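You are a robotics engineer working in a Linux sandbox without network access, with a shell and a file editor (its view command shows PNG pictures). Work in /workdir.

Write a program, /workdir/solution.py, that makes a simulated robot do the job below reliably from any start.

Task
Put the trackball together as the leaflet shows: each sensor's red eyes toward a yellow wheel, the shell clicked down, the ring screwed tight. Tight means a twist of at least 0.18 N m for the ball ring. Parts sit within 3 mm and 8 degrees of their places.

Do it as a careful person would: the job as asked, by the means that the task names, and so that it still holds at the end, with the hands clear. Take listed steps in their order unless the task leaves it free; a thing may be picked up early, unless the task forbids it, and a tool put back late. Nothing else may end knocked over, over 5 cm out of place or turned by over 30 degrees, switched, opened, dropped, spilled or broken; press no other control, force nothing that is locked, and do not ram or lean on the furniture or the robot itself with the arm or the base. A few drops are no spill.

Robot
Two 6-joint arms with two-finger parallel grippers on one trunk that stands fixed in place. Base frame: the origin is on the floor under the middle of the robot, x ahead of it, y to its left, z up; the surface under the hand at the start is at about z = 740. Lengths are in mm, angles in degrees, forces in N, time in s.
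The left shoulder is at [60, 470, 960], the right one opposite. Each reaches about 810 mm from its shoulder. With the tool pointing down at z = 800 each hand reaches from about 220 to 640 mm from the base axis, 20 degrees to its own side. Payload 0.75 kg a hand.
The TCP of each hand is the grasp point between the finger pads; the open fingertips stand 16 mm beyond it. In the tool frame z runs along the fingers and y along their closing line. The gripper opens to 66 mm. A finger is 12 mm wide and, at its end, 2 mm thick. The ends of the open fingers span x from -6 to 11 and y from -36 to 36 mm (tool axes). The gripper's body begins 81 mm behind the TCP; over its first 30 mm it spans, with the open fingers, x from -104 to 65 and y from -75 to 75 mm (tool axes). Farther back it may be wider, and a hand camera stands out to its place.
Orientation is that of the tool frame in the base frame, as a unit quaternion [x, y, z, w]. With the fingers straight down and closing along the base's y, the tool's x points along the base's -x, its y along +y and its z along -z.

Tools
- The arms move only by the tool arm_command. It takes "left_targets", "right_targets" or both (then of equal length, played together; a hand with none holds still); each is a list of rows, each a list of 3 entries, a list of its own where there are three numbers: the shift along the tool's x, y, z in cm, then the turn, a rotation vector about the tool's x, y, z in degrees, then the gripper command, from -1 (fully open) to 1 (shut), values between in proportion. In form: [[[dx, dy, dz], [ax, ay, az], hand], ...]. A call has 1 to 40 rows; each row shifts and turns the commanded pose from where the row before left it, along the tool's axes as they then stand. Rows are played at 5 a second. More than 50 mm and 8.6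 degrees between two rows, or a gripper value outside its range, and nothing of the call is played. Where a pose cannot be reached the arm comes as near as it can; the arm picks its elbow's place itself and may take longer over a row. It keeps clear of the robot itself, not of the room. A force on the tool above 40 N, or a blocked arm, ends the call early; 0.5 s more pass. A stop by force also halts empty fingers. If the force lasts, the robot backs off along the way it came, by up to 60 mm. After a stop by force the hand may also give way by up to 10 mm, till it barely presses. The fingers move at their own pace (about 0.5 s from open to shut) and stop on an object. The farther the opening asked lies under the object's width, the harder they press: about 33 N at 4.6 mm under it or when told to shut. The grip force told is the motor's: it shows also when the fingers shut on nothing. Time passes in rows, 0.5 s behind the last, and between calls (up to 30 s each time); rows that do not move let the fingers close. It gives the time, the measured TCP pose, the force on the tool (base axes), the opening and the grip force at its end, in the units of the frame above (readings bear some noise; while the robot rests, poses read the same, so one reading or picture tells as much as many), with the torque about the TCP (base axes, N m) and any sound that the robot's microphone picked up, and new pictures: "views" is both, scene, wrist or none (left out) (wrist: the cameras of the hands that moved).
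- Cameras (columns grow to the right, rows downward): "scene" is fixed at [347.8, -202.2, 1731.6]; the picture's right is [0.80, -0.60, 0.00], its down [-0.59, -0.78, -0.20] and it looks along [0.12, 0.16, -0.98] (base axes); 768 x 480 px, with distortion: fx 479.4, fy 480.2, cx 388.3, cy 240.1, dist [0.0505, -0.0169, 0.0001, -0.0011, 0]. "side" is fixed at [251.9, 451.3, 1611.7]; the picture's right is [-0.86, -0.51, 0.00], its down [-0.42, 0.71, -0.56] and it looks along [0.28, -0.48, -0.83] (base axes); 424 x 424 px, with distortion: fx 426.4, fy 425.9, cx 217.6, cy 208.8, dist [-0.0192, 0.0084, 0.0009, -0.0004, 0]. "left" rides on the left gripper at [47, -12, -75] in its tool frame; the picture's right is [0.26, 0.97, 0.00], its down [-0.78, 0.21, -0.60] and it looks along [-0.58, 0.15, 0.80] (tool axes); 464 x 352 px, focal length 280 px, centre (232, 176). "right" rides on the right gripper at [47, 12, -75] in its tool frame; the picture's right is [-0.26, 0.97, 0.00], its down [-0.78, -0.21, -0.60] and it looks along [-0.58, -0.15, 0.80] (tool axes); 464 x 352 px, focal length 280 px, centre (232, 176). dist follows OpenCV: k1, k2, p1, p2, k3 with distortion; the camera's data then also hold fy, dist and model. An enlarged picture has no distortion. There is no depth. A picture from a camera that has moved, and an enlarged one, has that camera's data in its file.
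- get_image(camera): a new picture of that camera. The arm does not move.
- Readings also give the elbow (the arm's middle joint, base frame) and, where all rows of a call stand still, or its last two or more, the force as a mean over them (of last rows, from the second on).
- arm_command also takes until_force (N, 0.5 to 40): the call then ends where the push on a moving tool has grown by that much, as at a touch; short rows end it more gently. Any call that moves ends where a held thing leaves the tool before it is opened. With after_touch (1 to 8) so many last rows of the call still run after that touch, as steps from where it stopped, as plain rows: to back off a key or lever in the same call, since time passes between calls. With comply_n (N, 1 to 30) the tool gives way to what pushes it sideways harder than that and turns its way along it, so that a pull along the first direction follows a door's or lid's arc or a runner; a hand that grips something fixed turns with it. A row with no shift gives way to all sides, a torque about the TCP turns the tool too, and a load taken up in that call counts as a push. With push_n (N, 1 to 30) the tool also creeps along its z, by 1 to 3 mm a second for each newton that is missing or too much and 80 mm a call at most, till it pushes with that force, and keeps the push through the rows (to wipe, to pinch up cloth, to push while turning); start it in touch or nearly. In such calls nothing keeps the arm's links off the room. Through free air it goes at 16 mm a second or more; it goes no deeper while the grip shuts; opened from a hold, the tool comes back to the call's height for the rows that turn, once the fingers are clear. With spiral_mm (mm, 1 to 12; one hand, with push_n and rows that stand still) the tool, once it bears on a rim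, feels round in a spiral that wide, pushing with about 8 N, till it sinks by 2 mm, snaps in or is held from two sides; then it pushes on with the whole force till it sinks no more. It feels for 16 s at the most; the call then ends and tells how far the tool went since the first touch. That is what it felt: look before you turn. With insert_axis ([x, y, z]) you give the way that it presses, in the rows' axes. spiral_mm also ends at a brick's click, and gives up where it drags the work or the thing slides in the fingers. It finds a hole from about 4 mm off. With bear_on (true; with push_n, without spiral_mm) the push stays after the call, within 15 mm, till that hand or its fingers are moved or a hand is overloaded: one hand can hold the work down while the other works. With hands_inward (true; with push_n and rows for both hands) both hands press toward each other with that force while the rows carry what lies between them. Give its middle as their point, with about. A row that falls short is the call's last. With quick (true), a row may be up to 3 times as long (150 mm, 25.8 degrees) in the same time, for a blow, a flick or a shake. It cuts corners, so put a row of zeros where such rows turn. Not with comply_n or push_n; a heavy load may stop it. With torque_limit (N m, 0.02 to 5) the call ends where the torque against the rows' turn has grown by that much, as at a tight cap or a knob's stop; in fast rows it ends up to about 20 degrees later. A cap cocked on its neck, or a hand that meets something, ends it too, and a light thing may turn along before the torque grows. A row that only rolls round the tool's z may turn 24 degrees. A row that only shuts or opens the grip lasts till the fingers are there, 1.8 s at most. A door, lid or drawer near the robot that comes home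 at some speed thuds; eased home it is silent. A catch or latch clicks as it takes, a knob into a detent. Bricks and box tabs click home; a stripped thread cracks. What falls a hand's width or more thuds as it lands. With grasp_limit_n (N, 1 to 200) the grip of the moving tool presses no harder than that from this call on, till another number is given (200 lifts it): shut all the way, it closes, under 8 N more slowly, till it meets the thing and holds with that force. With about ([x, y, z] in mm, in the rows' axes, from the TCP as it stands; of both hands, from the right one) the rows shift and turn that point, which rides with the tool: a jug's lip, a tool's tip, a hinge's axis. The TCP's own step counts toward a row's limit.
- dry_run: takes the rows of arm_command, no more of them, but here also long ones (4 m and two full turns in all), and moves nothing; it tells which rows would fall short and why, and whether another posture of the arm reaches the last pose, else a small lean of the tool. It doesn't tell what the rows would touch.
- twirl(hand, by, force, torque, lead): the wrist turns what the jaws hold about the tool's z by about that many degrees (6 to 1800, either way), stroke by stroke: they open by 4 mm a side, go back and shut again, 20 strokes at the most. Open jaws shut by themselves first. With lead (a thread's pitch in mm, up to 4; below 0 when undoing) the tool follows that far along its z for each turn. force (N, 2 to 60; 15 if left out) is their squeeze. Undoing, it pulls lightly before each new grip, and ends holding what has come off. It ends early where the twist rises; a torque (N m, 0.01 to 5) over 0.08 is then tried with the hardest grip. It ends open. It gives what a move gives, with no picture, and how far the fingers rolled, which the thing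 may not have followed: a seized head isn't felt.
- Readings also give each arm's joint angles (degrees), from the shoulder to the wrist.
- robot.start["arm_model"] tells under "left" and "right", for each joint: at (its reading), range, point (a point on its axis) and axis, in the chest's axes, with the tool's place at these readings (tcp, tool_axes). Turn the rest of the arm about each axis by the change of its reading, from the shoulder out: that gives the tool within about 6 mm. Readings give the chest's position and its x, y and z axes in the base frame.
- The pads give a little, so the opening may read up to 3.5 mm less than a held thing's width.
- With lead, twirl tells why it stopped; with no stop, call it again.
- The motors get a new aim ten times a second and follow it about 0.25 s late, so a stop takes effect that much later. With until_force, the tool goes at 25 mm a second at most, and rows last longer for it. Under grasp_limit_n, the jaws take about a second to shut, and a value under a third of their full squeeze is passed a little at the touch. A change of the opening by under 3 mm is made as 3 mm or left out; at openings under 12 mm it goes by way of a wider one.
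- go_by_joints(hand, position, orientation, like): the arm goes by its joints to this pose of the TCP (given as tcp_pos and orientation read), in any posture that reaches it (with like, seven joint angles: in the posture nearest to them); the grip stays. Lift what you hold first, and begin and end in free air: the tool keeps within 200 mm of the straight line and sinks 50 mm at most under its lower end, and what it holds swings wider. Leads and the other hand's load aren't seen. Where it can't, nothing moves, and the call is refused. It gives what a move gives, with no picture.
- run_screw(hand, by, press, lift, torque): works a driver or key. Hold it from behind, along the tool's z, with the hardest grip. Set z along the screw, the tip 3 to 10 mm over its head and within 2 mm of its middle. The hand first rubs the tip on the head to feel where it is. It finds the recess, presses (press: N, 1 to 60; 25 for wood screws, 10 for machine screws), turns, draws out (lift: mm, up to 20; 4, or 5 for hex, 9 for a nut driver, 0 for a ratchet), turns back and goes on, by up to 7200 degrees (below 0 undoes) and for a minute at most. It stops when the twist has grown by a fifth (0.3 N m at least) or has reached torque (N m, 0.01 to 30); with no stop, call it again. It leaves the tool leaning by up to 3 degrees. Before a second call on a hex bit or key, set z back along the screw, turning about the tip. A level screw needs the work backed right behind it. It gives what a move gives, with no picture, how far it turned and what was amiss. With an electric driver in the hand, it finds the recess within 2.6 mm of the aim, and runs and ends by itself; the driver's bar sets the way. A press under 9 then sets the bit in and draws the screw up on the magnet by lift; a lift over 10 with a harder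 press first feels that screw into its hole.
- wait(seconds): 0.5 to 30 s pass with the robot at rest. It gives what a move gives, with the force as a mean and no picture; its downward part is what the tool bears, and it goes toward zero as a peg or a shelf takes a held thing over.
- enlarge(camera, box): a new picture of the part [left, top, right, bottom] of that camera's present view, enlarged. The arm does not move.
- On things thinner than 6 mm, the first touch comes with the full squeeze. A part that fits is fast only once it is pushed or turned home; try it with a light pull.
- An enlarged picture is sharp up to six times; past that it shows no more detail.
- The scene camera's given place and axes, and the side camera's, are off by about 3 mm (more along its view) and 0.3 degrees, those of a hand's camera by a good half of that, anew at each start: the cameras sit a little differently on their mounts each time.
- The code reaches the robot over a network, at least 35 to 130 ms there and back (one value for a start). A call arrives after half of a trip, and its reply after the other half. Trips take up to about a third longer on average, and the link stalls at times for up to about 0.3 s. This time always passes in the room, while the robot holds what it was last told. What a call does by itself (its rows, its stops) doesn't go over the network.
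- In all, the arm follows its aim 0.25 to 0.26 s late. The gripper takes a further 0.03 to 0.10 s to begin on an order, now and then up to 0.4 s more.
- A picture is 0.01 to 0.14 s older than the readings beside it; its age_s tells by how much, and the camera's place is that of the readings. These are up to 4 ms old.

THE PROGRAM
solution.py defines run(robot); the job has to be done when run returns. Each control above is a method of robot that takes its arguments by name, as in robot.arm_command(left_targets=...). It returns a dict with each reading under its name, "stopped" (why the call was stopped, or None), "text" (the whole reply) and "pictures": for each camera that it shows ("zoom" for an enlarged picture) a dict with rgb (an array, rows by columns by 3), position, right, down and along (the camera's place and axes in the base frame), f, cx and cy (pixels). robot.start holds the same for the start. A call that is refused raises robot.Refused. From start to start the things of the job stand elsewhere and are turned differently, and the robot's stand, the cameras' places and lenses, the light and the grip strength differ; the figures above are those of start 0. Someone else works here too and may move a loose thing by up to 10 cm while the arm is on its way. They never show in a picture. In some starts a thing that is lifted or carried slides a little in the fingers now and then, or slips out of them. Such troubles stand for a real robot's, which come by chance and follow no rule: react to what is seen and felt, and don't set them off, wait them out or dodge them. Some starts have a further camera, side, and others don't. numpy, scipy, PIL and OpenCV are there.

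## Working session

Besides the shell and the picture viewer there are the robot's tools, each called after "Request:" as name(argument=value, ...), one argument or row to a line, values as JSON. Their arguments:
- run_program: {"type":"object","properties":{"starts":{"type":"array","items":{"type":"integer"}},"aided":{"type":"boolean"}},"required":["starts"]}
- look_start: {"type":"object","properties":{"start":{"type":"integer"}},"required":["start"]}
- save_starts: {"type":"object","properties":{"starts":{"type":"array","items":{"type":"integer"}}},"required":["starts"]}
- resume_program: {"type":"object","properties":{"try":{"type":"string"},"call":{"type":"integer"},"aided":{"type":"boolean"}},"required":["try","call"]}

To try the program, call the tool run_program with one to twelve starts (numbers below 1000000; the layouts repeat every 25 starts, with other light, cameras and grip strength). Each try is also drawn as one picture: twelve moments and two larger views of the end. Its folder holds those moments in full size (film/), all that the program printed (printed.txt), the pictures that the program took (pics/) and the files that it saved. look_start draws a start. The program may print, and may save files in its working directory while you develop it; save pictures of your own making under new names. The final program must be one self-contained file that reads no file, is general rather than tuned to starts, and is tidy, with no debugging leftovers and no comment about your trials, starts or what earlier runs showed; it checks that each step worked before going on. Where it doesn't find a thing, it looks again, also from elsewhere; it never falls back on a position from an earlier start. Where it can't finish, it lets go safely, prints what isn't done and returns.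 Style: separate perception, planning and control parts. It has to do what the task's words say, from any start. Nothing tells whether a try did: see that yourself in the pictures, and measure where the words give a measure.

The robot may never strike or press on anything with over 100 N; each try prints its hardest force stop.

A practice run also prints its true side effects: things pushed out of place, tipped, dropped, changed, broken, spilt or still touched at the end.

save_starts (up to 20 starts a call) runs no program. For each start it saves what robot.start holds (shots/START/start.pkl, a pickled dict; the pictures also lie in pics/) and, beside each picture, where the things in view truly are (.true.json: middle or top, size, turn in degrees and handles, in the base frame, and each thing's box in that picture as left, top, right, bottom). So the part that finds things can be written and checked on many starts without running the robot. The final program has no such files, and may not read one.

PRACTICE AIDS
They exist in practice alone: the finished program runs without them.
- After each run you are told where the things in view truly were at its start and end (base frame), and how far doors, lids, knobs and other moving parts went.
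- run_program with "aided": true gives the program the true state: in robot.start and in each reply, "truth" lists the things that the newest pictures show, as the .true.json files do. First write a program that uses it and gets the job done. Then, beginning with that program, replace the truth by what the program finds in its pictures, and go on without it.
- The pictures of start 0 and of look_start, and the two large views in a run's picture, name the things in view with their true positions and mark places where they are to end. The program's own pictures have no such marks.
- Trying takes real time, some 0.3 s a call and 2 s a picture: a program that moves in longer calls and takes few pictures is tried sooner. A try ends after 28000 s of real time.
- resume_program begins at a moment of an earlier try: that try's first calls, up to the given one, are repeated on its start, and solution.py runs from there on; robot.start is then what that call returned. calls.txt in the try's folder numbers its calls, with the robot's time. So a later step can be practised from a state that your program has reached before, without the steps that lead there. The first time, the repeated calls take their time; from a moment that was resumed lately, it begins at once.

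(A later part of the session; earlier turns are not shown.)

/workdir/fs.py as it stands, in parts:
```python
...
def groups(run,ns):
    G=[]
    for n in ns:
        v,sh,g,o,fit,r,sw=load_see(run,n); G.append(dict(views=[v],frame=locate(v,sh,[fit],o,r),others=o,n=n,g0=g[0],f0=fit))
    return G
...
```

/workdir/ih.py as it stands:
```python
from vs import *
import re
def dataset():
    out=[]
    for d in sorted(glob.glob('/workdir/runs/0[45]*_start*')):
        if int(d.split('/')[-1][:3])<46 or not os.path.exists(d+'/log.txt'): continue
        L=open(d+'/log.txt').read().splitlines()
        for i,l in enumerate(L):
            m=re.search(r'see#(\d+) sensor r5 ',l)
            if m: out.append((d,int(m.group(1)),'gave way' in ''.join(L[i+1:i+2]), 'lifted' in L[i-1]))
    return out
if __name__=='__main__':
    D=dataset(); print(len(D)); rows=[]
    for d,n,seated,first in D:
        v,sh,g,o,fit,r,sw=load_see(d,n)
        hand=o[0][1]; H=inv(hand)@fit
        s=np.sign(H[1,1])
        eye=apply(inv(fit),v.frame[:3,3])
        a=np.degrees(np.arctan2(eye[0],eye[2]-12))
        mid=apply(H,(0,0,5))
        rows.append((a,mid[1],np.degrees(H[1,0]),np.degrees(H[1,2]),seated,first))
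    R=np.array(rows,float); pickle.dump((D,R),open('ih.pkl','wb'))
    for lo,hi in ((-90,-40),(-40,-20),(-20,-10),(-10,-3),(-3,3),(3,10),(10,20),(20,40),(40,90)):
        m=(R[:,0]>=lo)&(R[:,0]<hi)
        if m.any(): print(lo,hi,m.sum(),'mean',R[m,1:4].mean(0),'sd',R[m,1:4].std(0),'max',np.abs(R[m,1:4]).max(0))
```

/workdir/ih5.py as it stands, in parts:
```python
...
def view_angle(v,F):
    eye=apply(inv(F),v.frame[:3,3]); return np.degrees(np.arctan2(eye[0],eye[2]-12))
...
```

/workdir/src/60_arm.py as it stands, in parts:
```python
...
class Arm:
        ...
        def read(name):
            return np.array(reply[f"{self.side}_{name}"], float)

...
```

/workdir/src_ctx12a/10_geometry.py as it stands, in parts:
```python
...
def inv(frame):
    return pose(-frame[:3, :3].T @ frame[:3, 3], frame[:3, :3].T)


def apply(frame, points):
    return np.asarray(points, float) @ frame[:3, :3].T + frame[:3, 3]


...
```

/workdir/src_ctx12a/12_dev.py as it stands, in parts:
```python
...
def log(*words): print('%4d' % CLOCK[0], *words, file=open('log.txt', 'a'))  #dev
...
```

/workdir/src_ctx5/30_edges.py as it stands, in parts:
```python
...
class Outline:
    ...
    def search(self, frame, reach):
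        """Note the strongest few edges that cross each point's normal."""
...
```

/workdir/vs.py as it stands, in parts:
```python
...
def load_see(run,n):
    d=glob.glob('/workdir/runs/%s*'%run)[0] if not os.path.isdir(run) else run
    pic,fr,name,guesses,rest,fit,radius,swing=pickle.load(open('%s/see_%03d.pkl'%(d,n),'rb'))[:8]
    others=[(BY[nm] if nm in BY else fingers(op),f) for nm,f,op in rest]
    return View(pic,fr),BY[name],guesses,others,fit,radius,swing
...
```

Request:
run_program(
  starts=[229,232,233,238,240,241,244,245,254,257,269,270],
)

```text
start 229: the program ran to its end; ended at 766 s after 469 calls; force stops 0; side effects: none; picture: runs/054_start229/film.png
truly, at the start (base frame, mm): trackball base middle [496.0, -30.0, 752.0], turned -99.0 degrees; encoder roller middle [550.0, 197.0, 758.0], turned 80.0 degrees; sensor board middle [552.0, 118.0, 762.0], turned -90.0 degrees; encoder roller middle [425.0, 209.0, 752.0], turned 134.0 degrees; sensor board middle [478.0, 118.0, 762.0], turned -90.0 degrees; idler roller middle [466.0, 170.0, 756.0], turned -27.0 degrees; tracker ball middle [478.0, -303.0, 769.0], turned 11.0 degrees; trackball shell middle [512.0, -209.0, 766.0], turned -83.0 degrees; ball ring middle [497.0, -370.0, 754.0], turned -161.0 degrees; roller holder middle [520.0, 170.0, 754.0], turned -90.0 degrees; shell holder middle [524.0, -253.0, 754.0], turned -83.0 degrees
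truly, at the end (base frame, mm): trackball base middle [279.0, 33.0, 752.0], turned -101.0 degrees; encoder roller middle [316.0, 39.0, 760.0], turned -101.0 degrees; sensor board middle [245.0, 17.0, 760.0], turned -11.0 degrees; encoder roller middle [275.0, 11.0, 760.0], turned -11.0 degrees; sensor board middle [322.0, 68.0, 760.0], turned -101.0 degrees; idler roller middle [280.0, 49.0, 760.0], turned 34.0 degrees; tracker ball middle [291.0, 30.0, 771.0], turned 0.0 degrees; trackball shell middle [279.0, 33.0, 764.0], turned -102.0 degrees; ball ring middle [291.0, 30.0, 780.0], turned 16.0 degrees
Setback: the grip on the base failed.
The trackball is assembled.

start 232: the program ran to its end; ended at 936 s after 558 calls; force stops 0; side effects: none; picture: runs/054_start232/film.png
truly, at the start (base frame, mm): trackball base middle [551.0, -22.0, 752.0], turned -98.0 degrees; encoder roller middle [582.0, 232.0, 758.0], turned 88.0 degrees; sensor board middle [552.0, 118.0, 762.0], turned -90.0 degrees; encoder roller middle [518.0, 208.0, 763.0], turned -90.0 degrees; sensor board middle [478.0, 118.0, 762.0], turned -90.0 degrees; idler roller middle [440.0, 75.0, 751.0], turned 65.0 degrees; tracker ball middle [567.0, -313.0, 773.0], turned -77.0 degrees; trackball shell middle [478.0, -202.0, 766.0], turned 152.0 degrees; ball ring middle [445.0, -354.0, 753.0], turned -5.0 degrees; shell holder middle [516.0, -251.0, 754.0], turned -77.0 degrees; roller holder middle [520.0, 170.0, 754.0], turned -90.0 degrees
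truly, at the end (base frame, mm): trackball base middle [282.0, 26.0, 752.0], turned -102.0 degrees; encoder roller middle [276.0, 4.0, 760.0], turned -12.0 degrees; sensor board middle [247.0, 10.0, 760.0], turned -12.0 degrees; encoder roller middle [318.0, 31.0, 760.0], turned -102.0 degrees; sensor board middle [325.0, 60.0, 760.0], turned -102.0 degrees; idler roller middle [282.0, 42.0, 760.0], turned 33.0 degrees; tracker ball middle [294.0, 23.0, 771.0], turned -92.0 degrees; trackball shell middle [282.0, 26.0, 764.0], turned -102.0 degrees; ball ring middle [294.0, 23.0, 780.0], turned -174.0 degrees
Setback: the grip on the encoder roller failed.
Setback: the left hand does not come to rest at its place.
The trackball is assembled.

start 233: the program ran to its end; ended at 709 s after 445 calls; force stops 0; side effects: none; picture: runs/054_start233/film.png
truly, at the start (base frame, mm): trackball base middle [495.0, -27.0, 752.0], turned 87.0 degrees; encoder roller middle [535.0, 211.0, 763.0], turned -81.0 degrees; sensor board middle [536.0, 120.0, 762.0], turned -81.0 degrees; encoder roller middle [489.0, 204.0, 763.0], turned -81.0 degrees; sensor board middle [463.0, 109.0, 762.0], turned -81.0 degrees; idler roller middle [516.0, 71.0, 749.0], turned -118.0 degrees; tracker ball middle [582.0, -317.0, 773.0], turned -124.0 degrees; trackball shell middle [444.0, -191.0, 765.0], turned 47.0 degrees; ball ring middle [435.0, -367.0, 751.0], turned -40.0 degrees; shell holder middle [520.0, -250.0, 754.0], turned -90.0 degrees; roller holder middle [497.0, 167.0, 754.0], turned -81.0 degrees
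truly, at the end (base frame, mm): trackball base middle [298.0, 31.0, 752.0], turned 81.0 degrees; encoder roller middle [303.0, 53.0, 760.0], turned 171.0 degrees; sensor board middle [332.0, 48.0, 760.0], turned 171.0 degrees; encoder roller middle [262.0, 24.0, 760.0], turned 81.0 degrees; sensor board middle [258.0, -7.0, 760.0], turned 81.0 degrees; idler roller middle [299.0, 15.0, 760.0], turned -144.0 degrees; tracker ball middle [286.0, 33.0, 771.0], turned -135.0 degrees; trackball shell middle [298.0, 31.0, 764.0], turned 81.0 degrees; ball ring middle [286.0, 33.0, 780.0], turned 156.0 degrees; roller holder middle [496.0, 167.0, 754.0], turned -81.0 degrees
The trackball is assembled.

start 238: the program ran to its end; ended at 839 s after 512 calls; force stops 0; side effects: none; picture: runs/054_start238/film.png
truly, at the start (base frame, mm): trackball base middle [579.0, -27.0, 752.0], turned -25.0 degrees; encoder roller middle [586.0, 163.0, 758.0], turned -78.0 degrees; sensor board middle [552.0, 118.0, 762.0], turned -90.0 degrees; encoder roller middle [518.0, 208.0, 763.0], turned -90.0 degrees; sensor board middle [478.0, 118.0, 762.0], turned -90.0 degrees; idler roller middle [406.0, 183.0, 746.0], turned 77.0 degrees; tracker ball middle [567.0, -332.0, 773.0], turned -102.0 degrees; trackball shell middle [550.0, -208.0, 766.0], turned -102.0 degrees; ball ring middle [440.0, -323.0, 752.0], turned -89.0 degrees; roller holder middle [520.0, 170.0, 754.0], turned -90.0 degrees; shell holder middle [547.0, -254.0, 754.0], turned -102.0 degrees
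truly, at the end (base frame, mm): trackball base middle [286.0, 20.0, 752.0], turned -55.0 degrees; encoder roller middle [298.0, 1.0, 760.0], turned 35.0 degrees; sensor board middle [274.0, -16.0, 760.0], turned 35.0 degrees; encoder roller middle [307.0, 50.0, 760.0], turned -55.0 degrees; sensor board middle [289.0, 75.0, 760.0], turned -55.0 degrees; idler roller middle [274.0, 32.0, 760.0], turned 80.0 degrees; tracker ball middle [296.0, 27.0, 771.0], turned -97.0 degrees; trackball shell middle [286.0, 20.0, 764.0], turned -55.0 degrees; ball ring middle [296.0, 27.0, 780.0], turned 86.0 degrees
Setback: the right arm was stopped in row 5 (right hand): the held thing left the tool; the commanded pose is now the measured one.
Setback: the right arm was stopped in row 7 (right hand): the held thing left the tool; the commanded pose is now the measured one.
The trackball is assembled.

start 240: the program ran to its end; ended at 681 s after 435 calls; force stops 0; side effects: none; picture: runs/054_start240/film.png
truly, at the start (base frame, mm): trackball base middle [473.0, 28.0, 752.0], turned 142.0 degrees; encoder roller middle [561.0, 362.0, 748.0], turned -25.0 degrees; sensor board middle [576.0, 165.0, 762.0], turned -91.0 degrees; encoder roller middle [412.0, 233.0, 748.0], turned 67.0 degrees; sensor board middle [502.0, 166.0, 762.0], turned -91.0 degrees; idler roller middle [514.0, 253.0, 756.0], turned -37.0 degrees; tracker ball middle [606.0, -318.0, 769.0], turned -55.0 degrees; trackball shell middle [485.0, -164.0, 766.0], turned -14.0 degrees; ball ring middle [483.0, -296.0, 754.0], turned -13.0 degrees; shell holder middle [564.0, -207.0, 754.0], turned -91.0 degrees; roller holder middle [545.0, 218.0, 754.0], turned -91.0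 degrees
truly, at the end (base frame, mm): trackball base middle [306.0, 35.0, 752.0], turned 145.0 degrees; encoder roller middle [288.0, 48.0, 760.0], turned -125.0 degrees; sensor board middle [306.0, 72.0, 760.0], turned -125.0 degrees; encoder roller middle [296.0, -1.0, 760.0], turned 145.0 degrees; sensor board middle [321.0, -18.0, 760.0], turned 145.0 degrees; idler roller middle [321.0, 28.0, 760.0], turned -80.0 degrees; tracker ball middle [299.0, 24.0, 771.0], turned -59.0 degrees; trackball shell middle [306.0, 35.0, 764.0], turned 145.0 degrees; ball ring middle [299.0, 24.0, 780.0], turned -178.0 degrees
The trackball is assembled.

start 241: the program ran to its end; ended at 687 s after 449 calls; force stops 0; side effects: none; picture: runs/054_start241/film.png
truly, at the start (base frame, mm): trackball base middle [540.0, 40.0, 752.0], turned -104.0 degrees; encoder roller middle [522.0, 202.0, 758.0], turned -4.0 degrees; sensor board middle [540.0, 166.0, 762.0], turned -91.0 degrees; encoder roller middle [499.0, 363.0, 748.0], turned -25.0 degrees; sensor board middle [466.0, 167.0, 762.0], turned -91.0 degrees; idler roller middle [431.0, 282.0, 756.0], turned -57.0 degrees; tracker ball middle [556.0, -278.0, 773.0], turned -97.0 degrees; trackball shell middle [470.0, -129.0, 764.0], turned -55.0 degrees; ball ring middle [443.0, -288.0, 753.0], turned -48.0 degrees; shell holder middle [529.0, -202.0, 754.0], turned -97.0 degrees; roller holder middle [509.0, 219.0, 754.0], turned -91.0 degrees
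truly, at the end (base frame, mm): trackball base middle [286.0, 32.0, 752.0], turned -104.0 degrees; encoder roller middle [281.0, 10.0, 760.0], turned -14.0 degrees; sensor board middle [331.0, 65.0, 760.0], turned -104.0 degrees; encoder roller middle [323.0, 36.0, 760.0], turned -104.0 degrees; sensor board middle [251.0, 18.0, 760.0], turned -14.0 degrees; idler roller middle [287.0, 48.0, 760.0], turned 31.0 degrees; tracker ball middle [299.0, 29.0, 771.0], turned -84.0 degrees; trackball shell middle [286.0, 32.0, 764.0], turned -104.0 degrees; ball ring middle [299.0, 29.0, 780.0], turned 134.0 degrees
The trackball is assembled.

start 244: the program ran to its end; ended at 1121 s after 676 calls; force stops 0; side effects: none; picture: runs/054_start244/film.png
truly, at the start (base frame, mm): trackball base middle [569.0, -24.0, 752.0], turned 103.0 degrees; encoder roller middle [453.0, 281.0, 748.0], turned -5.0 degrees; sensor board middle [573.0, 120.0, 762.0], turned -80.0 degrees; encoder roller middle [505.0, 143.0, 758.0], turned -161.0 degrees; sensor board middle [500.0, 107.0, 762.0], turned -80.0 degrees; idler roller middle [534.0, 56.0, 746.0], turned -27.0 degrees; tracker ball middle [566.0, -293.0, 769.0], turned 5.0 degrees; trackball shell middle [494.0, -179.0, 766.0], turned 76.0 degrees; ball ring middle [465.0, -348.0, 755.0], turned -138.0 degrees; roller holder middle [532.0, 166.0, 754.0], turned -80.0 degrees; shell holder middle [520.0, -250.0, 754.0], turned -90.0 degrees
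truly, at the end (base frame, mm): trackball base middle [322.0, 37.0, 752.0], turned 91.0 degrees; encoder roller middle [322.0, 60.0, 760.0], turned -179.0 degrees; sensor board middle [352.0, 60.0, 760.0], turned -179.0 degrees; encoder roller middle [287.0, 24.0, 760.0], turned 91.0 degrees; sensor board middle [288.0, -6.0, 760.0], turned 91.0 degrees; idler roller middle [325.0, 21.0, 760.0], turned 46.0 degrees; tracker ball middle [309.0, 37.0, 771.0], turned 6.0 degrees; trackball shell middle [322.0, 37.0, 764.0], turned 91.0 degrees; ball ring middle [309.0, 37.0, 780.0], turned 85.0 degrees
Setback: the sensor does not go into its seat.
Setback: the right arm was stopped in row 5 (right hand): the held thing left the tool; the commanded pose is now the measured one.
Setback: the grip on the shell failed.
The trackball is assembled.

start 245: the program ran to its end; ended at 721 s after 456 calls; force stops 0; side effects: none; picture: runs/054_start245/film.png
truly, at the start (base frame, mm): trackball base middle [439.0, 23.0, 752.0], turned -171.0 degrees; encoder roller middle [469.0, 116.0, 748.0], turned -2.0 degrees; sensor board middle [577.0, 166.0, 762.0], turned -93.0 degrees; encoder roller middle [552.0, 396.0, 748.0], turned -52.0 degrees; sensor board middle [503.0, 170.0, 762.0], turned -93.0 degrees; idler roller middle [520.0, 234.0, 756.0], turned -75.0 degrees; tracker ball middle [544.0, -283.0, 773.0], turned -102.0 degrees; trackball shell middle [497.0, -147.0, 766.0], turned -15.0 degrees; ball ring middle [454.0, -308.0, 753.0], turned 167.0 degrees; shell holder middle [524.0, -205.0, 754.0], turned -102.0 degrees; roller holder middle [548.0, 220.0, 754.0], turned -93.0 degrees
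truly, at the end (base frame, mm): trackball base middle [291.0, 44.0, 752.0], turned -168.0 degrees; encoder roller middle [269.0, 40.0, 760.0], turned -78.0 degrees; sensor board middle [263.0, 70.0, 760.0], turned -78.0 degrees; encoder roller middle [311.0, 13.0, 760.0], turned -168.0 degrees; sensor board middle [341.0, 19.0, 760.0], turned -168.0 degrees; idler roller middle [306.0, 51.0, 760.0], turned -33.0 degrees; tracker ball middle [294.0, 32.0, 771.0], turned -94.0 degrees; trackball shell middle [291.0, 44.0, 764.0], turned -168.0 degrees; ball ring middle [294.0, 32.0, 780.0], turned 3.0 degrees
The trackball is assembled.

start 254: the program ran to its end; ended at 747 s after 496 calls; force stops 0; side effects: none; picture: runs/054_start254/film.png
truly, at the start (base frame, mm): trackball base middle [496.0, -31.0, 752.0], turned -99.0 degrees; encoder roller middle [550.0, 197.0, 758.0], turned 80.0 degrees; sensor board middle [552.0, 118.0, 762.0], turned -90.0 degrees; encoder roller middle [425.0, 209.0, 752.0], turned 134.0 degrees; sensor board middle [478.0, 118.0, 762.0], turned -90.0 degrees; idler roller middle [466.0, 170.0, 756.0], turned -27.0 degrees; tracker ball middle [478.0, -303.0, 769.0], turned 11.0 degrees; trackball shell middle [512.0, -209.0, 766.0], turned -83.0 degrees; ball ring middle [497.0, -370.0, 754.0], turned -161.0 degrees; shell holder middle [524.0, -253.0, 754.0], turned -83.0 degrees; roller holder middle [520.0, 170.0, 754.0], turned -90.0 degrees
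truly, at the end (base frame, mm): trackball base middle [288.0, 33.0, 752.0], turned -102.0 degrees; encoder roller middle [325.0, 38.0, 760.0], turned -102.0 degrees; sensor board middle [253.0, 18.0, 760.0], turned -12.0 degrees; encoder roller middle [282.0, 11.0, 760.0], turned -12.0 degrees; sensor board middle [331.0, 68.0, 760.0], turned -102.0 degrees; idler roller middle [288.0, 49.0, 760.0], turned 33.0 degrees; tracker ball middle [300.0, 30.0, 771.0], turned 25.0 degrees; trackball shell middle [288.0, 33.0, 764.0], turned -102.0 degrees; ball ring middle [300.0, 30.0, 780.0], turned 19.0 degrees
Setback: the ring is not on the neck.
The trackball is assembled.

start 257: the program ran to its end; ended at 1034 s after 631 calls; force stops 0; side effects: none; picture: runs/054_start257/film.png
truly, at the start (base frame, mm): trackball base middle [551.0, -22.0, 752.0], turned -98.0 degrees; encoder roller middle [582.0, 232.0, 758.0], turned 88.0 degrees; sensor board middle [552.0, 118.0, 762.0], turned -90.0 degrees; encoder roller middle [518.0, 208.0, 763.0], turned -90.0 degrees; sensor board middle [478.0, 118.0, 762.0], turned -90.0 degrees; idler roller middle [440.0, 75.0, 751.0], turned 65.0 degrees; tracker ball middle [567.0, -313.0, 773.0], turned -77.0 degrees; trackball shell middle [478.0, -202.0, 766.0], turned 152.0 degrees; ball ring middle [445.0, -354.0, 753.0], turned -5.0 degrees; shell holder middle [516.0, -251.0, 754.0], turned -77.0 degrees; folded orange t-shirt middle [534.0, 846.0, 769.0], turned -89.0 degrees; folded orange t-shirt middle [539.0, 852.0, 750.0], turned -91.0 degrees
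truly, at the end (base frame, mm): trackball base middle [291.0, 25.0, 752.0], turned -87.0 degrees; encoder roller middle [292.0, 3.0, 760.0], turned 3.0 degrees; sensor board middle [262.0, 1.0, 760.0], turned 3.0 degrees; encoder roller middle [325.0, 40.0, 760.0], turned -87.0 degrees; sensor board middle [323.0, 70.0, 760.0], turned -87.0 degrees; idler roller middle [287.0, 41.0, 760.0], turned 48.0 degrees; tracker ball middle [304.0, 26.0, 771.0], turned -81.0 degrees; trackball shell middle [291.0, 25.0, 764.0], turned -87.0 degrees; ball ring middle [304.0, 26.0, 780.0], turned 99.0 degrees
Setback: the right arm was stopped in row 5 (right hand): the held thing left the tool; the commanded pose is now the measured one.
Setback: the right arm was stopped in row 5 (right hand): the held thing left the tool; the commanded pose is now the measured one.
Setback: the grip on the encoder roller failed.
Setback: the base is not where it was.
The trackball is assembled.

start 269: the program ran to its end; ended at 806 s after 505 calls; force stops 0; side effects: none; picture: runs/054_start269/film.png
truly, at the start (base frame, mm): trackball base middle [569.0, -24.0, 752.0], turned 103.0 degrees; encoder roller middle [453.0, 281.0, 748.0], turned -5.0 degrees; sensor board middle [573.0, 120.0, 762.0], turned -80.0 degrees; encoder roller middle [505.0, 143.0, 758.0], turned -161.0 degrees; sensor board middle [500.0, 108.0, 762.0], turned -80.0 degrees; idler roller middle [534.0, 56.0, 746.0], turned -27.0 degrees; tracker ball middle [566.0, -293.0, 769.0], turned 5.0 degrees; trackball shell middle [494.0, -179.0, 766.0], turned 76.0 degrees; ball ring middle [465.0, -348.0, 755.0], turned -137.0 degrees; shell holder middle [520.0, -250.0, 754.0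], turned -90.0 degrees; roller holder middle [532.0, 166.0, 754.0], turned -80.0 degrees
truly, at the end (base frame, mm): trackball base middle [317.0, 32.0, 752.0], turned 99.0 degrees; encoder roller middle [314.0, 54.0, 760.0], turned -171.0 degrees; sensor board middle [344.0, 58.0, 760.0], turned -171.0 degrees; encoder roller middle [285.0, 13.0, 760.0], turned 99.0 degrees; sensor board middle [291.0, -16.0, 760.0], turned 99.0 degrees; idler roller middle [323.0, 16.0, 760.0], turned -126.0 degrees; tracker ball middle [305.0, 30.0, 771.0], turned 15.0 degrees; trackball shell middle [317.0, 32.0, 764.0], turned 99.0 degrees; ball ring middle [305.0, 30.0, 780.0], turned 46.0 degrees
The trackball is assembled.

start 270: the program ran to its end; ended at 656 s after 423 calls; force stops 0; side effects: none; picture: runs/054_start270/film.png
truly, at the start (base frame, mm): trackball base middle [439.0, 23.0, 752.0], turned -171.0 degrees; encoder roller middle [469.0, 116.0, 748.0], turned -2.0 degrees; sensor board middle [577.0, 166.0, 762.0], turned -93.0 degrees; encoder roller middle [552.0, 396.0, 748.0], turned -52.0 degrees; sensor board middle [503.0, 170.0, 762.0], turned -93.0 degrees; idler roller middle [520.0, 234.0, 756.0], turned -75.0 degrees; tracker ball middle [544.0, -283.0, 773.0], turned -102.0 degrees; trackball shell middle [497.0, -147.0, 766.0], turned -15.0 degrees; ball ring middle [454.0, -308.0, 753.0], turned 167.0 degrees; shell holder middle [524.0, -205.0, 754.0], turned -102.0 degrees; roller holder middle [548.0, 220.0, 754.0], turned -93.0 degrees
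truly, at the end (base frame, mm): trackball base middle [298.0, 47.0, 752.0], turned -168.0 degrees; encoder roller middle [318.0, 16.0, 760.0], turned -168.0 degrees; sensor board middle [270.0, 73.0, 760.0], turned -78.0 degrees; encoder roller middle [276.0, 43.0, 760.0], turned -78.0 degrees; sensor board middle [347.0, 22.0, 760.0], turned -168.0 degrees; idler roller middle [313.0, 54.0, 760.0], turned -33.0 degrees; tracker ball middle [301.0, 35.0, 771.0], turned -90.0 degrees; trackball shell middle [298.0, 47.0, 764.0], turned -168.0 degrees; ball ring middle [301.0, 35.0, 780.0], turned 28.0 degrees
The trackball is assembled.
```

```bash
cd /workdir && cp -r src src_ctx13a && grep -n "pick\|seat \|Setback" runs/054_start244/log.txt | cut -c1-160; awk '/pick sensor/{n++} n==2' runs/054_start244/log.txt | grep -v " try " | cut -c1-170 | head -120
```

```text
6:  23 pick base right [573.9 -23.9 740.2 | 0.1 0.1 yaw 103.7] cost 67 w 12.7 25.7 prog 1.0 tilt 24
39:  89 pick encoder roller left [509.1 142.7 758.1 | -6.7 0.0 yaw -161.2] cost 16 w 12.0 17 prog 1 tilt 7
51: 105 seat encoder roller left
76: 152 pick encoder roller left [456.3 280.7 748.3 | -4.7 0.0 yaw -4.6] cost 2 w 12.0 24 prog 1 tilt 5
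91: 172 seat encoder roller left
113: 218 pick idler roller left [540.1 54.6 746.4 | -1.7 -0.0 yaw 152.0] cost 58 w 12.0 20 prog 1 tilt 17
131: 242 seat idler roller left
155: 289 pick sensor left [504.8 108.0 762.4 | -0.4 1.0 yaw -80.7] cost 18 w 24.0 36 prog 1 tilt 1
177: 319 seat sensor left
221: 399 pick sensor left [577.2 120.9 764.0 | 0.4 1.2 yaw -80.1] cost 32 w 24.0 36 prog 1 tilt 24
239: 426 seat sensor left
329: 540 Setback: the sensor does not go into its seat.
331: 555 seat sensor left
367: 638 pick shell right [500.2 -177.5 750.7 | 0.2 -0.0 yaw 76.4] cost 1 w 45.4 58 prog 1 tilt 0
380: 656 seat shell right
381: 663 Setback: the right arm was stopped in row 5 (right hand): the held thing left the tool; the commanded pose is now the measured one.
384: 694 pick shell left [333.9 50.5 755.9 | 0.6 1.6 yaw 99.1] cost 71 w 45.4 58 prog 0 tilt 2
391: 702 Setback: the grip on the shell failed.
394: 733 pick shell left [336.7 48.9 756.0 | -4.7 9.8 yaw 104.0] cost 75 w 45.4 58 prog 0 tilt 11
417: 818 pick shell left [297.3 237.0 739.4 | -0.3 -0.1 yaw 0.7] cost 0 w 45.4 58 prog 1 tilt 0
428: 830 seat shell left
457: 910 pick ball right [569.5 -290.2 770.1 | 0.0 0.0 yaw -0.6] cost 0 w 38.1 54 prog 1 tilt 0
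475: 934 seat ball right
493: 967 pick ring right [466.5 -345.2 754.6 | -1.0 0.5 yaw -0.1] cost 0 w 53.2 66 prog 1 tilt 1
505: 981 seat ring right
 399 pick sensor left [577.2 120.9 764.0 | 0.4 1.2 yaw -80.1] cost 32 w 24.0 36 prog 1 tilt 24
 401   see#45 sensor r6 s0.90 l0.85 /7 n321 (0.46 0.00 -0.34 | 0.2 -0.0 0.3)
 417    settled 8 (-1.12 0.07 -0.67 | 0.1 -0.1 0.1)
 418       sink (-4.22 -0.05 -8.70 | 0.2 -0.0 0.0) lag -0.4 [-7.7  4.4  2.5]
 420       sink (-4.27 1.12 -6.60 | -0.1 -0.2 0.2) lag 1.7 [-0.8 -0.3  2.8]
 421       sink (-0.10 -0.28 -0.46 | 0.2 -0.0 -0.0) lag -1.6 [-8.3  4.8  2.6]
 421    at (-0.10 -0.28 -0.46 | 0.2 -0.0 -0.0)
 423    width 22.8
 426    lifted [-1.29 -0.21 -3.71] [-0.7  0.7 -4.5]
 426   see#46 sensor r5 s0.75 l0.97 /9 n299 (-0.35 -0.02 -0.10 | 0.2 0.4 0.5)
 426 seat sensor left
 436   see#47 base r12 s0.86 l0.85 /2 n385 (-0.28 1.40 1.36 | -0.4 0.3 0.1)
 436    base [323.3 39.0 740.1 | -0.1 -0.1 yaw 91.2] [-1.02 -0.51  0.38  2.1  -0.39  1.08]
 438   see#48 base r12 s0.81 l0.85 /1 n365 (-0.26 0.08 0.36 | 0.0 -0.1 -0.1)
 438    base [323.1 38.6 740.2 | 0.1 -0.0 yaw 91.1] [-1.03 -0.48  0.38  2.14 -0.41  1.04]
 438   see#49 sensor r5 s0.79 l0.99 /9 n318 (0.21 0.09 0.17 | 0.5 -2.1 0.4)
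 438    stance 7 (0.00 0.00 0.00 | 0.0 -0.0 -0.0)
 447    settled 4 (-0.06 -0.13 -0.44 | 0.1 -0.2 -0.1)
 448       sink (-4.11 0.01 -10.85 | 0.1 0.0 -0.2) lag 0.7 [ 1.1 -1.   1.9]
 450       sink (-3.66 0.22 -9.32 | -0.2 0.0 -0.1) lag 3.1 [-5.   6.7  6.8]
 451       sink (-3.56 0.46 -9.28 | -0.3 -0.1 0.0) lag 7.0 [-6.7  7.1 11.1]
 451    down (-0.21 0.60 6.93 | 0.2 -0.1 0.1)
 453   see#50 base r12 s0.78 l0.83 /2 n359 (0.18 0.06 -0.52 | 0.1 0.0 -0.1)
 453    base [323.1 38.8 739.8 | 0.0 0.0 yaw 91.0] [-1.02 -0.49  0.38  2.14 -0.41  1.04]
 453   see#51 sensor r5 s0.80 l0.99 /9 n327 (0.33 0.09 -0.29 | 0.1 0.3 0.1)
 453    stance 7 (0.00 0.00 0.00 | -0.0 -0.0 0.0)
 467    settled 7 (-0.54 0.15 -0.67 | -0.1 0.0 -0.1)
 468       sink (-4.71 -0.09 -11.28 | -0.1 0.0 -0.2) lag 0.9 [ 1.  -0.9  2.6]
 470       sink (-4.15 -0.06 -9.46 | -0.1 0.0 -0.2) lag 3.0 [-2.4  3.2  6.5]
 471       sink (-4.01 0.28 -9.42 | -0.2 0.0 -0.2) lag 6.9 [ 3.4 -2.1 11.6]
 471    down (0.10 0.42 7.24 | 0.2 0.0 0.2)
 473   see#52 base r12 s0.78 l0.85 /1 n356 (0.00 -0.07 0.13 | -0.1 -0.0 0.1)
 473    base [323.1 38.8 740.0 | 0.0 -0.0 yaw 91.1] [-1.03 -0.49  0.38  2.15 -0.41  1.03]
 473   see#53 sensor r5 s0.80 l0.99 /9 n324 (-0.16 -0.03 0.14 | 0.1 -0.1 -0.0)
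 473    stance 7 (0.00 0.00 0.00 | -0.0 0.0 0.0)
 485    settled 6 (-0.26 -0.48 0.81 | -0.1 0.0 -0.2)
 486       sink (-5.92 -1.96 -9.23 | 0.4 -0.6 -0.1) lag 1.0 [-9.1  8.3  3.4]
 488       sink (-3.65 -0.34 -7.79 | 0.1 -0.3 0.1) lag 2.7 [-3.7  3.4  4.4]
 489       sink (-3.43 -0.08 -7.03 | -0.1 -0.3 -0.0) lag 6.0 [-5.7  6.6  8.4]
 489    down (1.40 0.03 4.80 | 0.1 -0.3 0.0)
 491   see#54 base r12 s0.80 l0.85 /1 n366 (-0.38 -0.19 -0.02 | 0.1 -0.0 -0.3)
 491    base [323.4 38.3 740.0 | 0.0 0.0 yaw 90.8] [-1.02 -0.49  0.38  2.14 -0.42  1.03]
 491   see#55 sensor r5 s0.79 l0.99 /9 n335 (1.10 -0.05 -0.99 | -1.8 1.0 -2.1)
 491    stance 8 (0.00 0.00 0.00 | -0.0 -0.0 -0.0)
 505    settled 7 (-0.22 0.09 -0.72 | -0.0 0.1 0.2)
 506       sink (-5.03 -0.51 -9.99 | 0.2 -0.2 0.2) lag -0.1 [-2.3  2.8  1.5]
 508       sink (-4.13 -0.51 -8.97 | 0.2 -0.2 0.2) lag 2.6 [-2.3  2.6  5.3]
 509       sink (-3.94 -0.13 -8.98 | -0.0 -0.3 0.2) lag 6.5 [-9.1 10.5 11.8]
 509    down (-0.83 -0.27 6.80 | 0.1 -0.3 -0.2)
 511   see#56 base r12 s0.82 l0.86 /1 n368 (0.06 0.22 0.06 | -0.0 0.1 0.1)
 511    base [323.1 38.5 740.0 | -0.1 0.0 yaw 90.8] [-1.02 -0.49  0.38  2.13 -0.42  1.05]
 511   see#57 sensor r5 s0.84 l0.99 /9 n324 (-0.41 0.15 0.34 | 2.0 -0.3 2.4)
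 511    stance 8 (0.00 0.00 0.00 | -0.0 -0.0 0.0)
 519    settled 4 (0.11 0.48 1.35 | -0.2 0.2 -0.1)
 521       sink (-4.95 0.46 -11.07 | -0.3 0.2 -0.1) lag 2.9 [-0.2  0.   2.5]
 522       sink (-3.94 0.11 -8.99 | -0.3 0.2 -0.1) lag 4.6 [-7.5  7.   5.5]
 524       sink (-3.79 0.55 -8.96 | -0.4 0.2 -0.1) lag 8.5 [ 3.  -2.8  9.3]
 524    down (-0.02 1.65 6.72 | 0.3 0.2 0.2)
 525   see#58 base r12 s0.80 l0.86 /2 n363 (-0.08 -0.15 -0.29 | -0.1 -0.1 -0.0)
 525    base [323.2 38.4 739.8 | -0.0 -0.0 yaw 90.8] [-1.02 -0.5   0.38  2.14 -0.4   1.05]
 525   see#59 sensor r5 s0.79 l0.98 /9 n319 (-1.13 -0.20 1.01 | -0.1 -1.1 -0.4)
 525    stance 7 (0.00 0.00 0.00 | -0.0 0.0 -0.0)
 536    settled 5 (0.21 -0.11 0.75 | -0.1 0.0 -0.1)
 537       sink (-4.59 -0.47 -10.06 | -0.2 -0.1 -0.2) lag 1.3 [-1.3  1.3  2.4]
 539       sink (-4.05 0.28 -7.80 | -0.2 0.0 -0.1) lag 3.0 [-1.4  0.8  4.2]
 540       sink (-3.49 0.34 -6.74 | -0.3 0.0 -0.2) lag 5.8 [-2.1  1.   5.7]
 540    down (0.72 -0.43 4.55 | 0.2 0.0 0.3)
 540 Setback: the sensor does not go into its seat.
 555 survey scene shell(498 -178 748;77)3.8 base(324 38 740;91)2.3 leaflet(686 -148 740;-99)1.5 roller h(535 167 739;-80)1.8 shell ho(522 -248 740;-90)2.6 ball(567 -289 7
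 555 seat sensor left
 572   see#60 base r30 s0.85 l0.87 /2 n382 (0.61 0.91 -0.16 | -0.1 -0.2 -0.3)
 572    base [324.0 38.1 740.0 | 0.0 -0.0 yaw 91.2] [-1.15 -0.49  0.37  2.38 -0.54  1.13]
 574   see#61 base r12 s0.81 l0.77 /1 n371 (-0.45 -0.02 0.02 | 0.1 0.2 -0.1)
 574    base [324.0 37.8 740.0 | -0.1 0.0 yaw 91.1] [-1.11 -0.49  0.36  2.3  -0.49  1.22]
 574   see#62 sensor r5 s0.82 l0.99 /9 n331 (3.13 -0.09 -5.85 | -0.0 -1.1 0.4)
 574    stance 7 (0.00 0.00 0.00 | -0.0 -0.0 -0.0)
 586    settled 5 (0.06 -0.44 -0.31 | -0.1 0.2 0.1)
 587       sink (-4.66 -1.48 -8.81 | 0.4 -0.4 0.1) lag -0.9 [-8.   8.   2.3]
 589       sink (-3.73 -0.59 -7.69 | 0.1 -0.3 -0.0) lag 1.8 [-7.   7.4  4.3]
 590       sink (-3.64 -0.13 -6.68 | 0.0 -0.3 -0.0) lag 4.8 [-2.6  1.2  6.1]
 592       sink (-2.00 0.16 -3.26 | -0.0 -0.4 -0.1) lag 5.0 [-7.2  8.   7.2]
 593       sink (-1.14 0.30 -2.84 | -0.1 -0.3 -0.1) lag 8.0 [ 0.9 -0.6 10.9]
 593    down (0.09 0.36 0.06 | 0.1 -0.3 0.2)
 593   see#63 sensor r5 s0.90 l0.93 /9 n243 (0.37 0.03 -0.11 | -0.3 -1.2 0.0)
 593    gave way 0.38562697152081715 1.2705752990326973
 599   see#64 base r12 s0.80 l0.79 /1 n367 (0.52 0.48 0.13 | 0.0 -0.1 -0.1)
 599    base [323.6 38.3 740.1 | 0.0 0.0 yaw 91.0] [-1.11 -0.5   0.37  2.29 -0.52  1.21]
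 599   see#65 sensor r4 s0.92 l0.96 /7 n311 (0.52 0.19 -0.16 | 0.3 -1.2 -0.1)
 613   see#66 base r12 s0.89 l0.93 /3 n398 (-0.35 -3.82 -0.69 | -0.3 -0.2 0.1)
 613    base [326.4 37.0 739.9 | 0.0 -0.1 yaw 91.3] [-1.08 -0.53  0.31  2.54 -0.51  1.35]
 613   see#67 encoder roller r4 s0.90 l0.75 /1 n402 (0.05 -0.32 0.08 | -0.6 0.4 -0.1)
 613   see#68 encoder roller r4 s0.90 l0.64 /2 n352 (-0.14 0.44 0.06 | 0.4 0.3 -0.0)
 613   see#69 idler roller r4 s0.99 l1.00 /2 n177 (0.19 -0.37 -1.33 | -0.4 -1.9 0.7)
 613   see#70 sensor r4 s0.78 l0.84 /9 n352 (0.73 0.14 0.56 | 1.0 3.6 -0.2)
 613   see#71 sensor r4 s0.72 l0.79 /7 n342 (-0.04 0.55 0.09 | -0.4 3.9 0.0)
 628   see#72 base r30 s0.87 l0.99 /3 n398 (0.55 0.36 -0.60 | 0.2 -0.0 0.4)
 628    base [326.9 37.5 740.0 | -0.0 0.0 yaw 91.3] [ 0.83 -0.2  -0.08 -1.9  -1.6   0.58]
 631   see#73 base r12 s0.85 l0.97 /1 n386 (-0.06 -0.41 0.18 | 0.0 0.2 -0.0)
 631    base [327.4 37.8 740.1 | -0.1 0.0 yaw 91.3] [ 0.82 -0.2  -0.07 -1.88 -1.69  0.57]
 638   see#74 shell r18 s0.90 l1.00 /2 n244 (1.17 -2.45 2.67 | -0.0 -0.2 -0.2)
 638 pick shell right [500.2 -177.5 750.7 | 0.2 -0.0 yaw 76.4] cost 1 w 45.4 58 prog 1 tilt 0
 640   see#75 shell r6 s0.94 l1.00 /1 n230 (-0.10 -0.19 0.12 | 0.0 -0.1 -0.0)
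 648    settled 4 (0.35 -0.06 0.39 | -0.0 0.0 0.1)
 650       sink (-0.41 -0.64 -4.43 | 0.1 -0.2 0.1) lag 0.8 [1.5 0.3 1.5]
 651       sink (0.22 -0.25 -0.52 | 0.1 -0.1 0.0) lag 0.9 [-0.2 -0.2  2.8]
 651    at (0.22 -0.25 -0.52 | 0.1 -0.1 0.0)
 653    width 44.1
 656    lifted [-1.08 -0.79 -3.03] [-1.  -0.4 -5.8]
 656   see#76 shell r5 s0.84 l1.00 /1 n167 (-0.12 -0.14 -0.17 | 0.0 0.2 0.2)
 656 seat shell right
 663 Setback: the right arm was stopped in row 5 (right hand): the held thing left the tool; the commanded pose is now the measured one.
 676 survey scene shell(340 55 748;104)3.3 leaflet(686 -148 740;-99)1.5 roller h(535 167 739;-80)1.8 shell ho(522 -248 740;-90)6.3 ball(568 -289 768;-0)2.5 ring(469 -348 
 694   see#77 shell r18 s0.67 l0.99 /4 n156 (-2.95 7.29 7.91 | 1.6 -0.6 -4.7)
 694 pick shell left [333.9 50.5 755.9 | 0.6 1.6 yaw 99.1] cost 71 w 45.4 58 prog 0 tilt 2
 697   see#78 shell r6 s0.66 l0.98 /3 n149 (-0.29 0.63 -0.59 | 2.1 1.3 0.2)
 699    settled 1 (-0.88 -0.34 0.17 | -0.0 -0.1 -0.0)
 700       sink (-0.60 0.15 -6.34 | -0.1 0.0 0.0) lag 2.5 [-1.8  4.1  6.2]
 702       sink (-0.24 1.14 -5.84 | -0.3 0.2 0.0) lag 6.0 [-3.1  5.1 10.9]
 702    width 57.6
 702 Setback: the grip on the shell failed.
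```

```bash
cd /workdir && cat > dn.py <<'E'
import re,glob,sys,numpy as np
for pat in sys.argv[1:]:
  for f in sorted(glob.glob('runs/%s*/log.txt'%pat)):
    out=[];cur=None;tilt=0;last=''
    for l in open(f):
        m=re.search(r' pick (\w+).*tilt (\d+)',l)
        if m: tilt=m.group(2)
        m=re.search(r'\d seat (\w+)',l)
        if m:
            cur=m.group(1)
            if cur=='sensor': out.append('  T'+tilt+':')
        if ' sink ' in l: last=re.findall(r'\[([^\]]*)\]',l)[-1].split()[2]
        m=re.search(r'down \((\S+) (\S+) (\S+)',l)
        if m and cur=='sensor': out.append('%.1f(%+.1f,F%.0f)'%(float(m.group(3)),float(m.group(1)),float(last)))
        if 'Setback' in l and cur=='sensor': out.append('SB')
        if 'pick' in l: cur=None
    print(f[5:17],*out)
E
python dn.py 047 048 050 053 054
```

```text
047_start121   T3: -0.4(-0.5,F15)   T6: -0.5(-0.9,F11)
047_start123   T3: -1.3(-0.1,F14)   T2: 0.8(-0.1,F9)
047_start124   T4: -0.8(-0.0,F15)   T7: -1.0(-0.6,F12)
047_start125   T2: -0.4(-0.6,F10)   T6: -0.6(+0.4,F17)
047_start126   T3: -0.3(-0.0,F13)   T2: -0.2(+0.2,F13)
047_start129   T3: -1.0(-0.0,F14)   T11: 0.8(+0.5,F14)
047_start130   T3: -0.2(+0.3,F14)   T11: 0.8(+0.4,F9)
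047_start132   T4: -0.5(-0.0,F16)   T11: -0.4(+0.1,F11)
047_start134   T3: -0.7(-0.4,F15)   T7: -0.6(-0.1,F12)
047_start135   T4: -0.3(+0.1,F13)   T6: 0.1(+0.1,F9)
047_start136   T2: -0.0(-0.1,F13)   T4: -0.8(-0.2,F12)
047_start143   T3: -0.1(+0.1,F14)   T4: -0.5(-0.9,F13)
048_start127   T4: -0.2(+0.0,F14)   T3: -0.6(-0.4,F9)
048_start128   T3: -0.2(+0.2,F14)   T6: -0.3(+0.4,F13)
048_start131   T2: -0.4(-0.4,F9)   T7: -1.2(+0.5,F13)
048_start144   T2: -0.1(-0.5,F11)   T19: 0.6(-2.1,F12)
048_start145   T3: -0.3(-0.3,F10)   T6: SB SB SB SB SB SB SB SB SB SB SB SB SB   T25: 1.8(-3.2,F8)   T3: -0.7(+0.8,F13) SB SB SB SB   T5: 0.0(+0.3,F10) SB   T11: -0.7(-0.0,F16) SB SB
048_start147   T2: -0.4(-0.6,F11)   T4: -0.1(-0.3,F13)
048_start149   T3: -0.5(+0.6,F11)   T5: 0.4(-0.0,F12)
048_start154   T1: -0.2(+0.5,F10)   T7: 0.1(+0.4,F12)
048_start155   T3: -0.3(-0.1,F14)   T3: SB SB SB   T2: 6.8(-0.4,F9) 0.6(-0.6,F11) SB SB SB SB SB SB SB SB SB SB SB
048_start157   T3: -0.4(+0.1,F14)   T11: SB SB SB SB SB SB SB SB   T4: -0.2(-0.3,F10) SB SB SB SB SB SB SB SB SB SB SB SB SB
048_start163   T3: -0.5(+0.4,F16)   T6: 0.3(-0.1,F6)
048_start165   T4: -0.6(-0.8,F10)   T15: -0.4(+0.8,F15)
050_start133   T3: -0.7(+0.0,F9)   T5: -0.4(-0.7,F14)
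050_start137   T2: -0.6(-0.2,F15)   T2: 0.2(-0.1,F11)
050_start138   T5: -0.7(+0.0,F18)   T6: -0.1(+0.0,F9)
050_start139   T4: 0.1(-0.2,F13)   T4: 0.1(-0.1,F10)
050_start140   T1: -0.8(+0.2,F10)   T14: -0.3(-1.6,F17) SB
050_start141   T3: -0.3(-0.3,F13)   T6: 0.5(+0.4,F8)
050_start145   T4: -0.4(-0.3,F10)   T10: -0.4(+0.1,F15)
050_start155   T3: -0.3(+0.1,F12)   T8: 7.2(-0.8,F10) 7.1(-1.6,F9) -0.4(+1.5,F9)
050_start157   T3: 0.0(+0.1,F13)   T11: 0.1(-0.0,F13)
050_start169   T1: -0.1(-0.7,F10)   T18: 8.3(+0.1,F8) 9.5(-0.8,F13) 0.7(-0.3,F12)
050_start170   T3: -0.5(+0.0,F9)   T10: -0.8(+0.9,F17)
050_start179   T2: -0.7(-0.4,F11)   T11: 0.3(+0.2,F6)   T2: -0.6(+0.4,F13)
053_start19/   T3: 0.2(-0.1,F12)   T16: 1.1(-0.8,F12)   T3: -0.2(+0.0,F12)
053_start219   T2: -0.6(+0.3,F12)   T18: 13.4(-0.8,F12) 5.5(-2.2,F15) SB   T18: SB   T18: 10.0(-1.1,F10) 9.5(-0.2,F10) 10.1(+0.7,F8) 5.2(-2.2,F13) 2.1(-1.7,F11)   T3: 0.1(-0.3,F13)
053_start44/   T1: -0.2(-0.5,F12)   T24: -0.1(+0.5,F14)
054_start229   T3: 0.1(-0.2,F14)   T9: -0.6(+0.9,F8)
054_start232   T3: -0.7(-0.3,F13)   T8: -0.8(+1.0,F10)
054_start233   T2: -1.0(+0.1,F12)   T6: -0.0(+0.0,F10)
054_start238   T2: -0.9(+0.8,F16)   T8: 0.3(+0.6,F13)
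054_start240   T2: -0.3(-0.1,F9)   T15: -0.3(+0.7,F12)
054_start241   T2: 0.6(-0.1,F16)   T4: -0.1(-0.2,F16)
054_start244   T1: 7.5(-0.2,F9) -0.1(-0.4,F9)   T24: 6.9(-0.2,F11) 7.2(+0.1,F12) 4.8(+1.4,F8) 6.8(-0.8,F12) 6.7(-0.0,F9) 4.5(+0.7,F6) SB   T24: 0.1(+0.1,F11)
054_start245   T4: -0.9(-0.3,F12)   T8: -0.6(+0.6,F13)
054_start254   T3: 5.1(-0.7,F10) -0.0(-0.6,F13)   T9: -0.7(+1.2,F12)
054_start257   T5: -0.6(-0.3,F9)   T8: -0.6(+0.8,F11)
054_start269   T1: -1.2(+0.2,F12)   T16: -0.3(+0.2,F11)
054_start270   T3: -0.8(-0.3,F13)   T8: -0.1(+0.3,F18)
```

```bash
cd /workdir && export OMP_NUM_THREADS=1 OPENBLAS_NUM_THREADS=1 && cat > dn2.py <<'E'
from ih5 import *
rows=[]
for pat in sys.argv[1:]:
  for f in sorted(glob.glob('runs/%s*/log.txt'%pat)):
    L=open(f).read().splitlines(); n=None; cur=None
    for i,l in enumerate(L):
        m=re.search(r'\d seat (\w+)',l)
        if m: cur=m.group(1)
        if 'pick' in l: cur=None
        m=re.search(r'see#(\d+) sensor r5',l)
        if m: n=int(m.group(1))
        m=re.search(r'down \((\S+) (\S+) (\S+) \| (\S+) (\S+) (\S+)\)',l)
        if m and cur=='sensor':
            v=np.array(m.groups(),float)
            if v[2]>3: continue
            view,sh,g,o,fit,r,sw=load_see(f[:-8],n)
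            a=view_angle(view,fit)
            foot=v[0]-np.radians(v[4])*12
            H=inv(o[0][1])@fit
            rows.append((a,v[0],foot,v[1],v[2],v[4],apply(H,(0,0,5))[2],f[5:17]))
rows.sort(key=lambda r:r[0])
for lo,hi in ((-70,-42),(-42,-33),(-33,-24),(-24,-14),(-14,14),(14,24),(24,33),(33,42),(42,70)):
    R=np.array([r[:7] for r in rows if lo<=r[0]<hi])
    if len(R): print(lo,hi,len(R),'foot x %.2f sd %.2f  y %.2f sd %.2f z %.2f sd %.2f'%(R[:,2].mean(),R[:,2].std(),R[:,3].mean(),R[:,3].std(),R[:,4].mean(),R[:,4].std()))
for r in rows:
    if abs(r[0])>33: print(np.round(r[:7],1),r[7])
E
python dn2.py 046 047 048 050 053 054
```

```text
-70 -42 5 foot x 0.50 sd 0.29  y 0.37 sd 0.13 z -0.21 sd 0.17
-42 -33 7 foot x 0.96 sd 0.32  y 0.10 sd 0.28 z -0.57 sd 0.43
-33 -24 16 foot x 0.30 sd 0.35  y 0.23 sd 0.32 z -0.54 sd 0.33
-14 14 7 foot x -0.74 sd 1.04  y -0.07 sd 0.33 z 0.53 sd 0.88
14 24 21 foot x 0.13 sd 0.31  y -0.18 sd 0.31 z -0.10 sd 0.40
24 33 73 foot x -0.23 sd 0.33  y -0.04 sd 0.42 z -0.32 sd 0.40
42 70 1 foot x -3.33 sd 0.00  y 0.82 sd 0.00 z 1.82 sd 0.00
[-53.1   0.5   0.5   0.5  -0.1  -0.3  -5.1] 053_start44/
[-50.    0.1   0.2   0.4   0.1  -0.3   2.1] 054_start244
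[-46.5   0.2   0.2   0.1  -0.3  -0.1  -5.9] 054_start269
[-45.5   0.7   0.8   0.4  -0.3  -0.3  -4.3] 054_start240
[-45.2   0.8   0.8   0.4  -0.4  -0.   -3.5] 048_start165
[-38.9   0.8   0.8  -0.1  -0.6  -0.1  -5.6] 054_start257
[-38.8   1.2   1.3   0.2  -0.7  -0.3  -3.9] 054_start254
[-38.7   1.5   1.5   0.4  -0.4  -0.1  -5. ] 050_start155
[-37.4   0.5   0.5   0.4  -1.2  -0.   -5.7] 048_start131
[-37.2   1.    1.    0.1  -0.8  -0.3  -3.1] 054_start232
[-36.9   0.9   0.9   0.2  -0.6  -0.2  -3.3] 054_start229
[-35.9   0.6   0.6  -0.4   0.3  -0.   -1.8] 054_start238
[56.  -3.2 -3.3  0.8  1.8  0.5 -7. ] 048_start145
```

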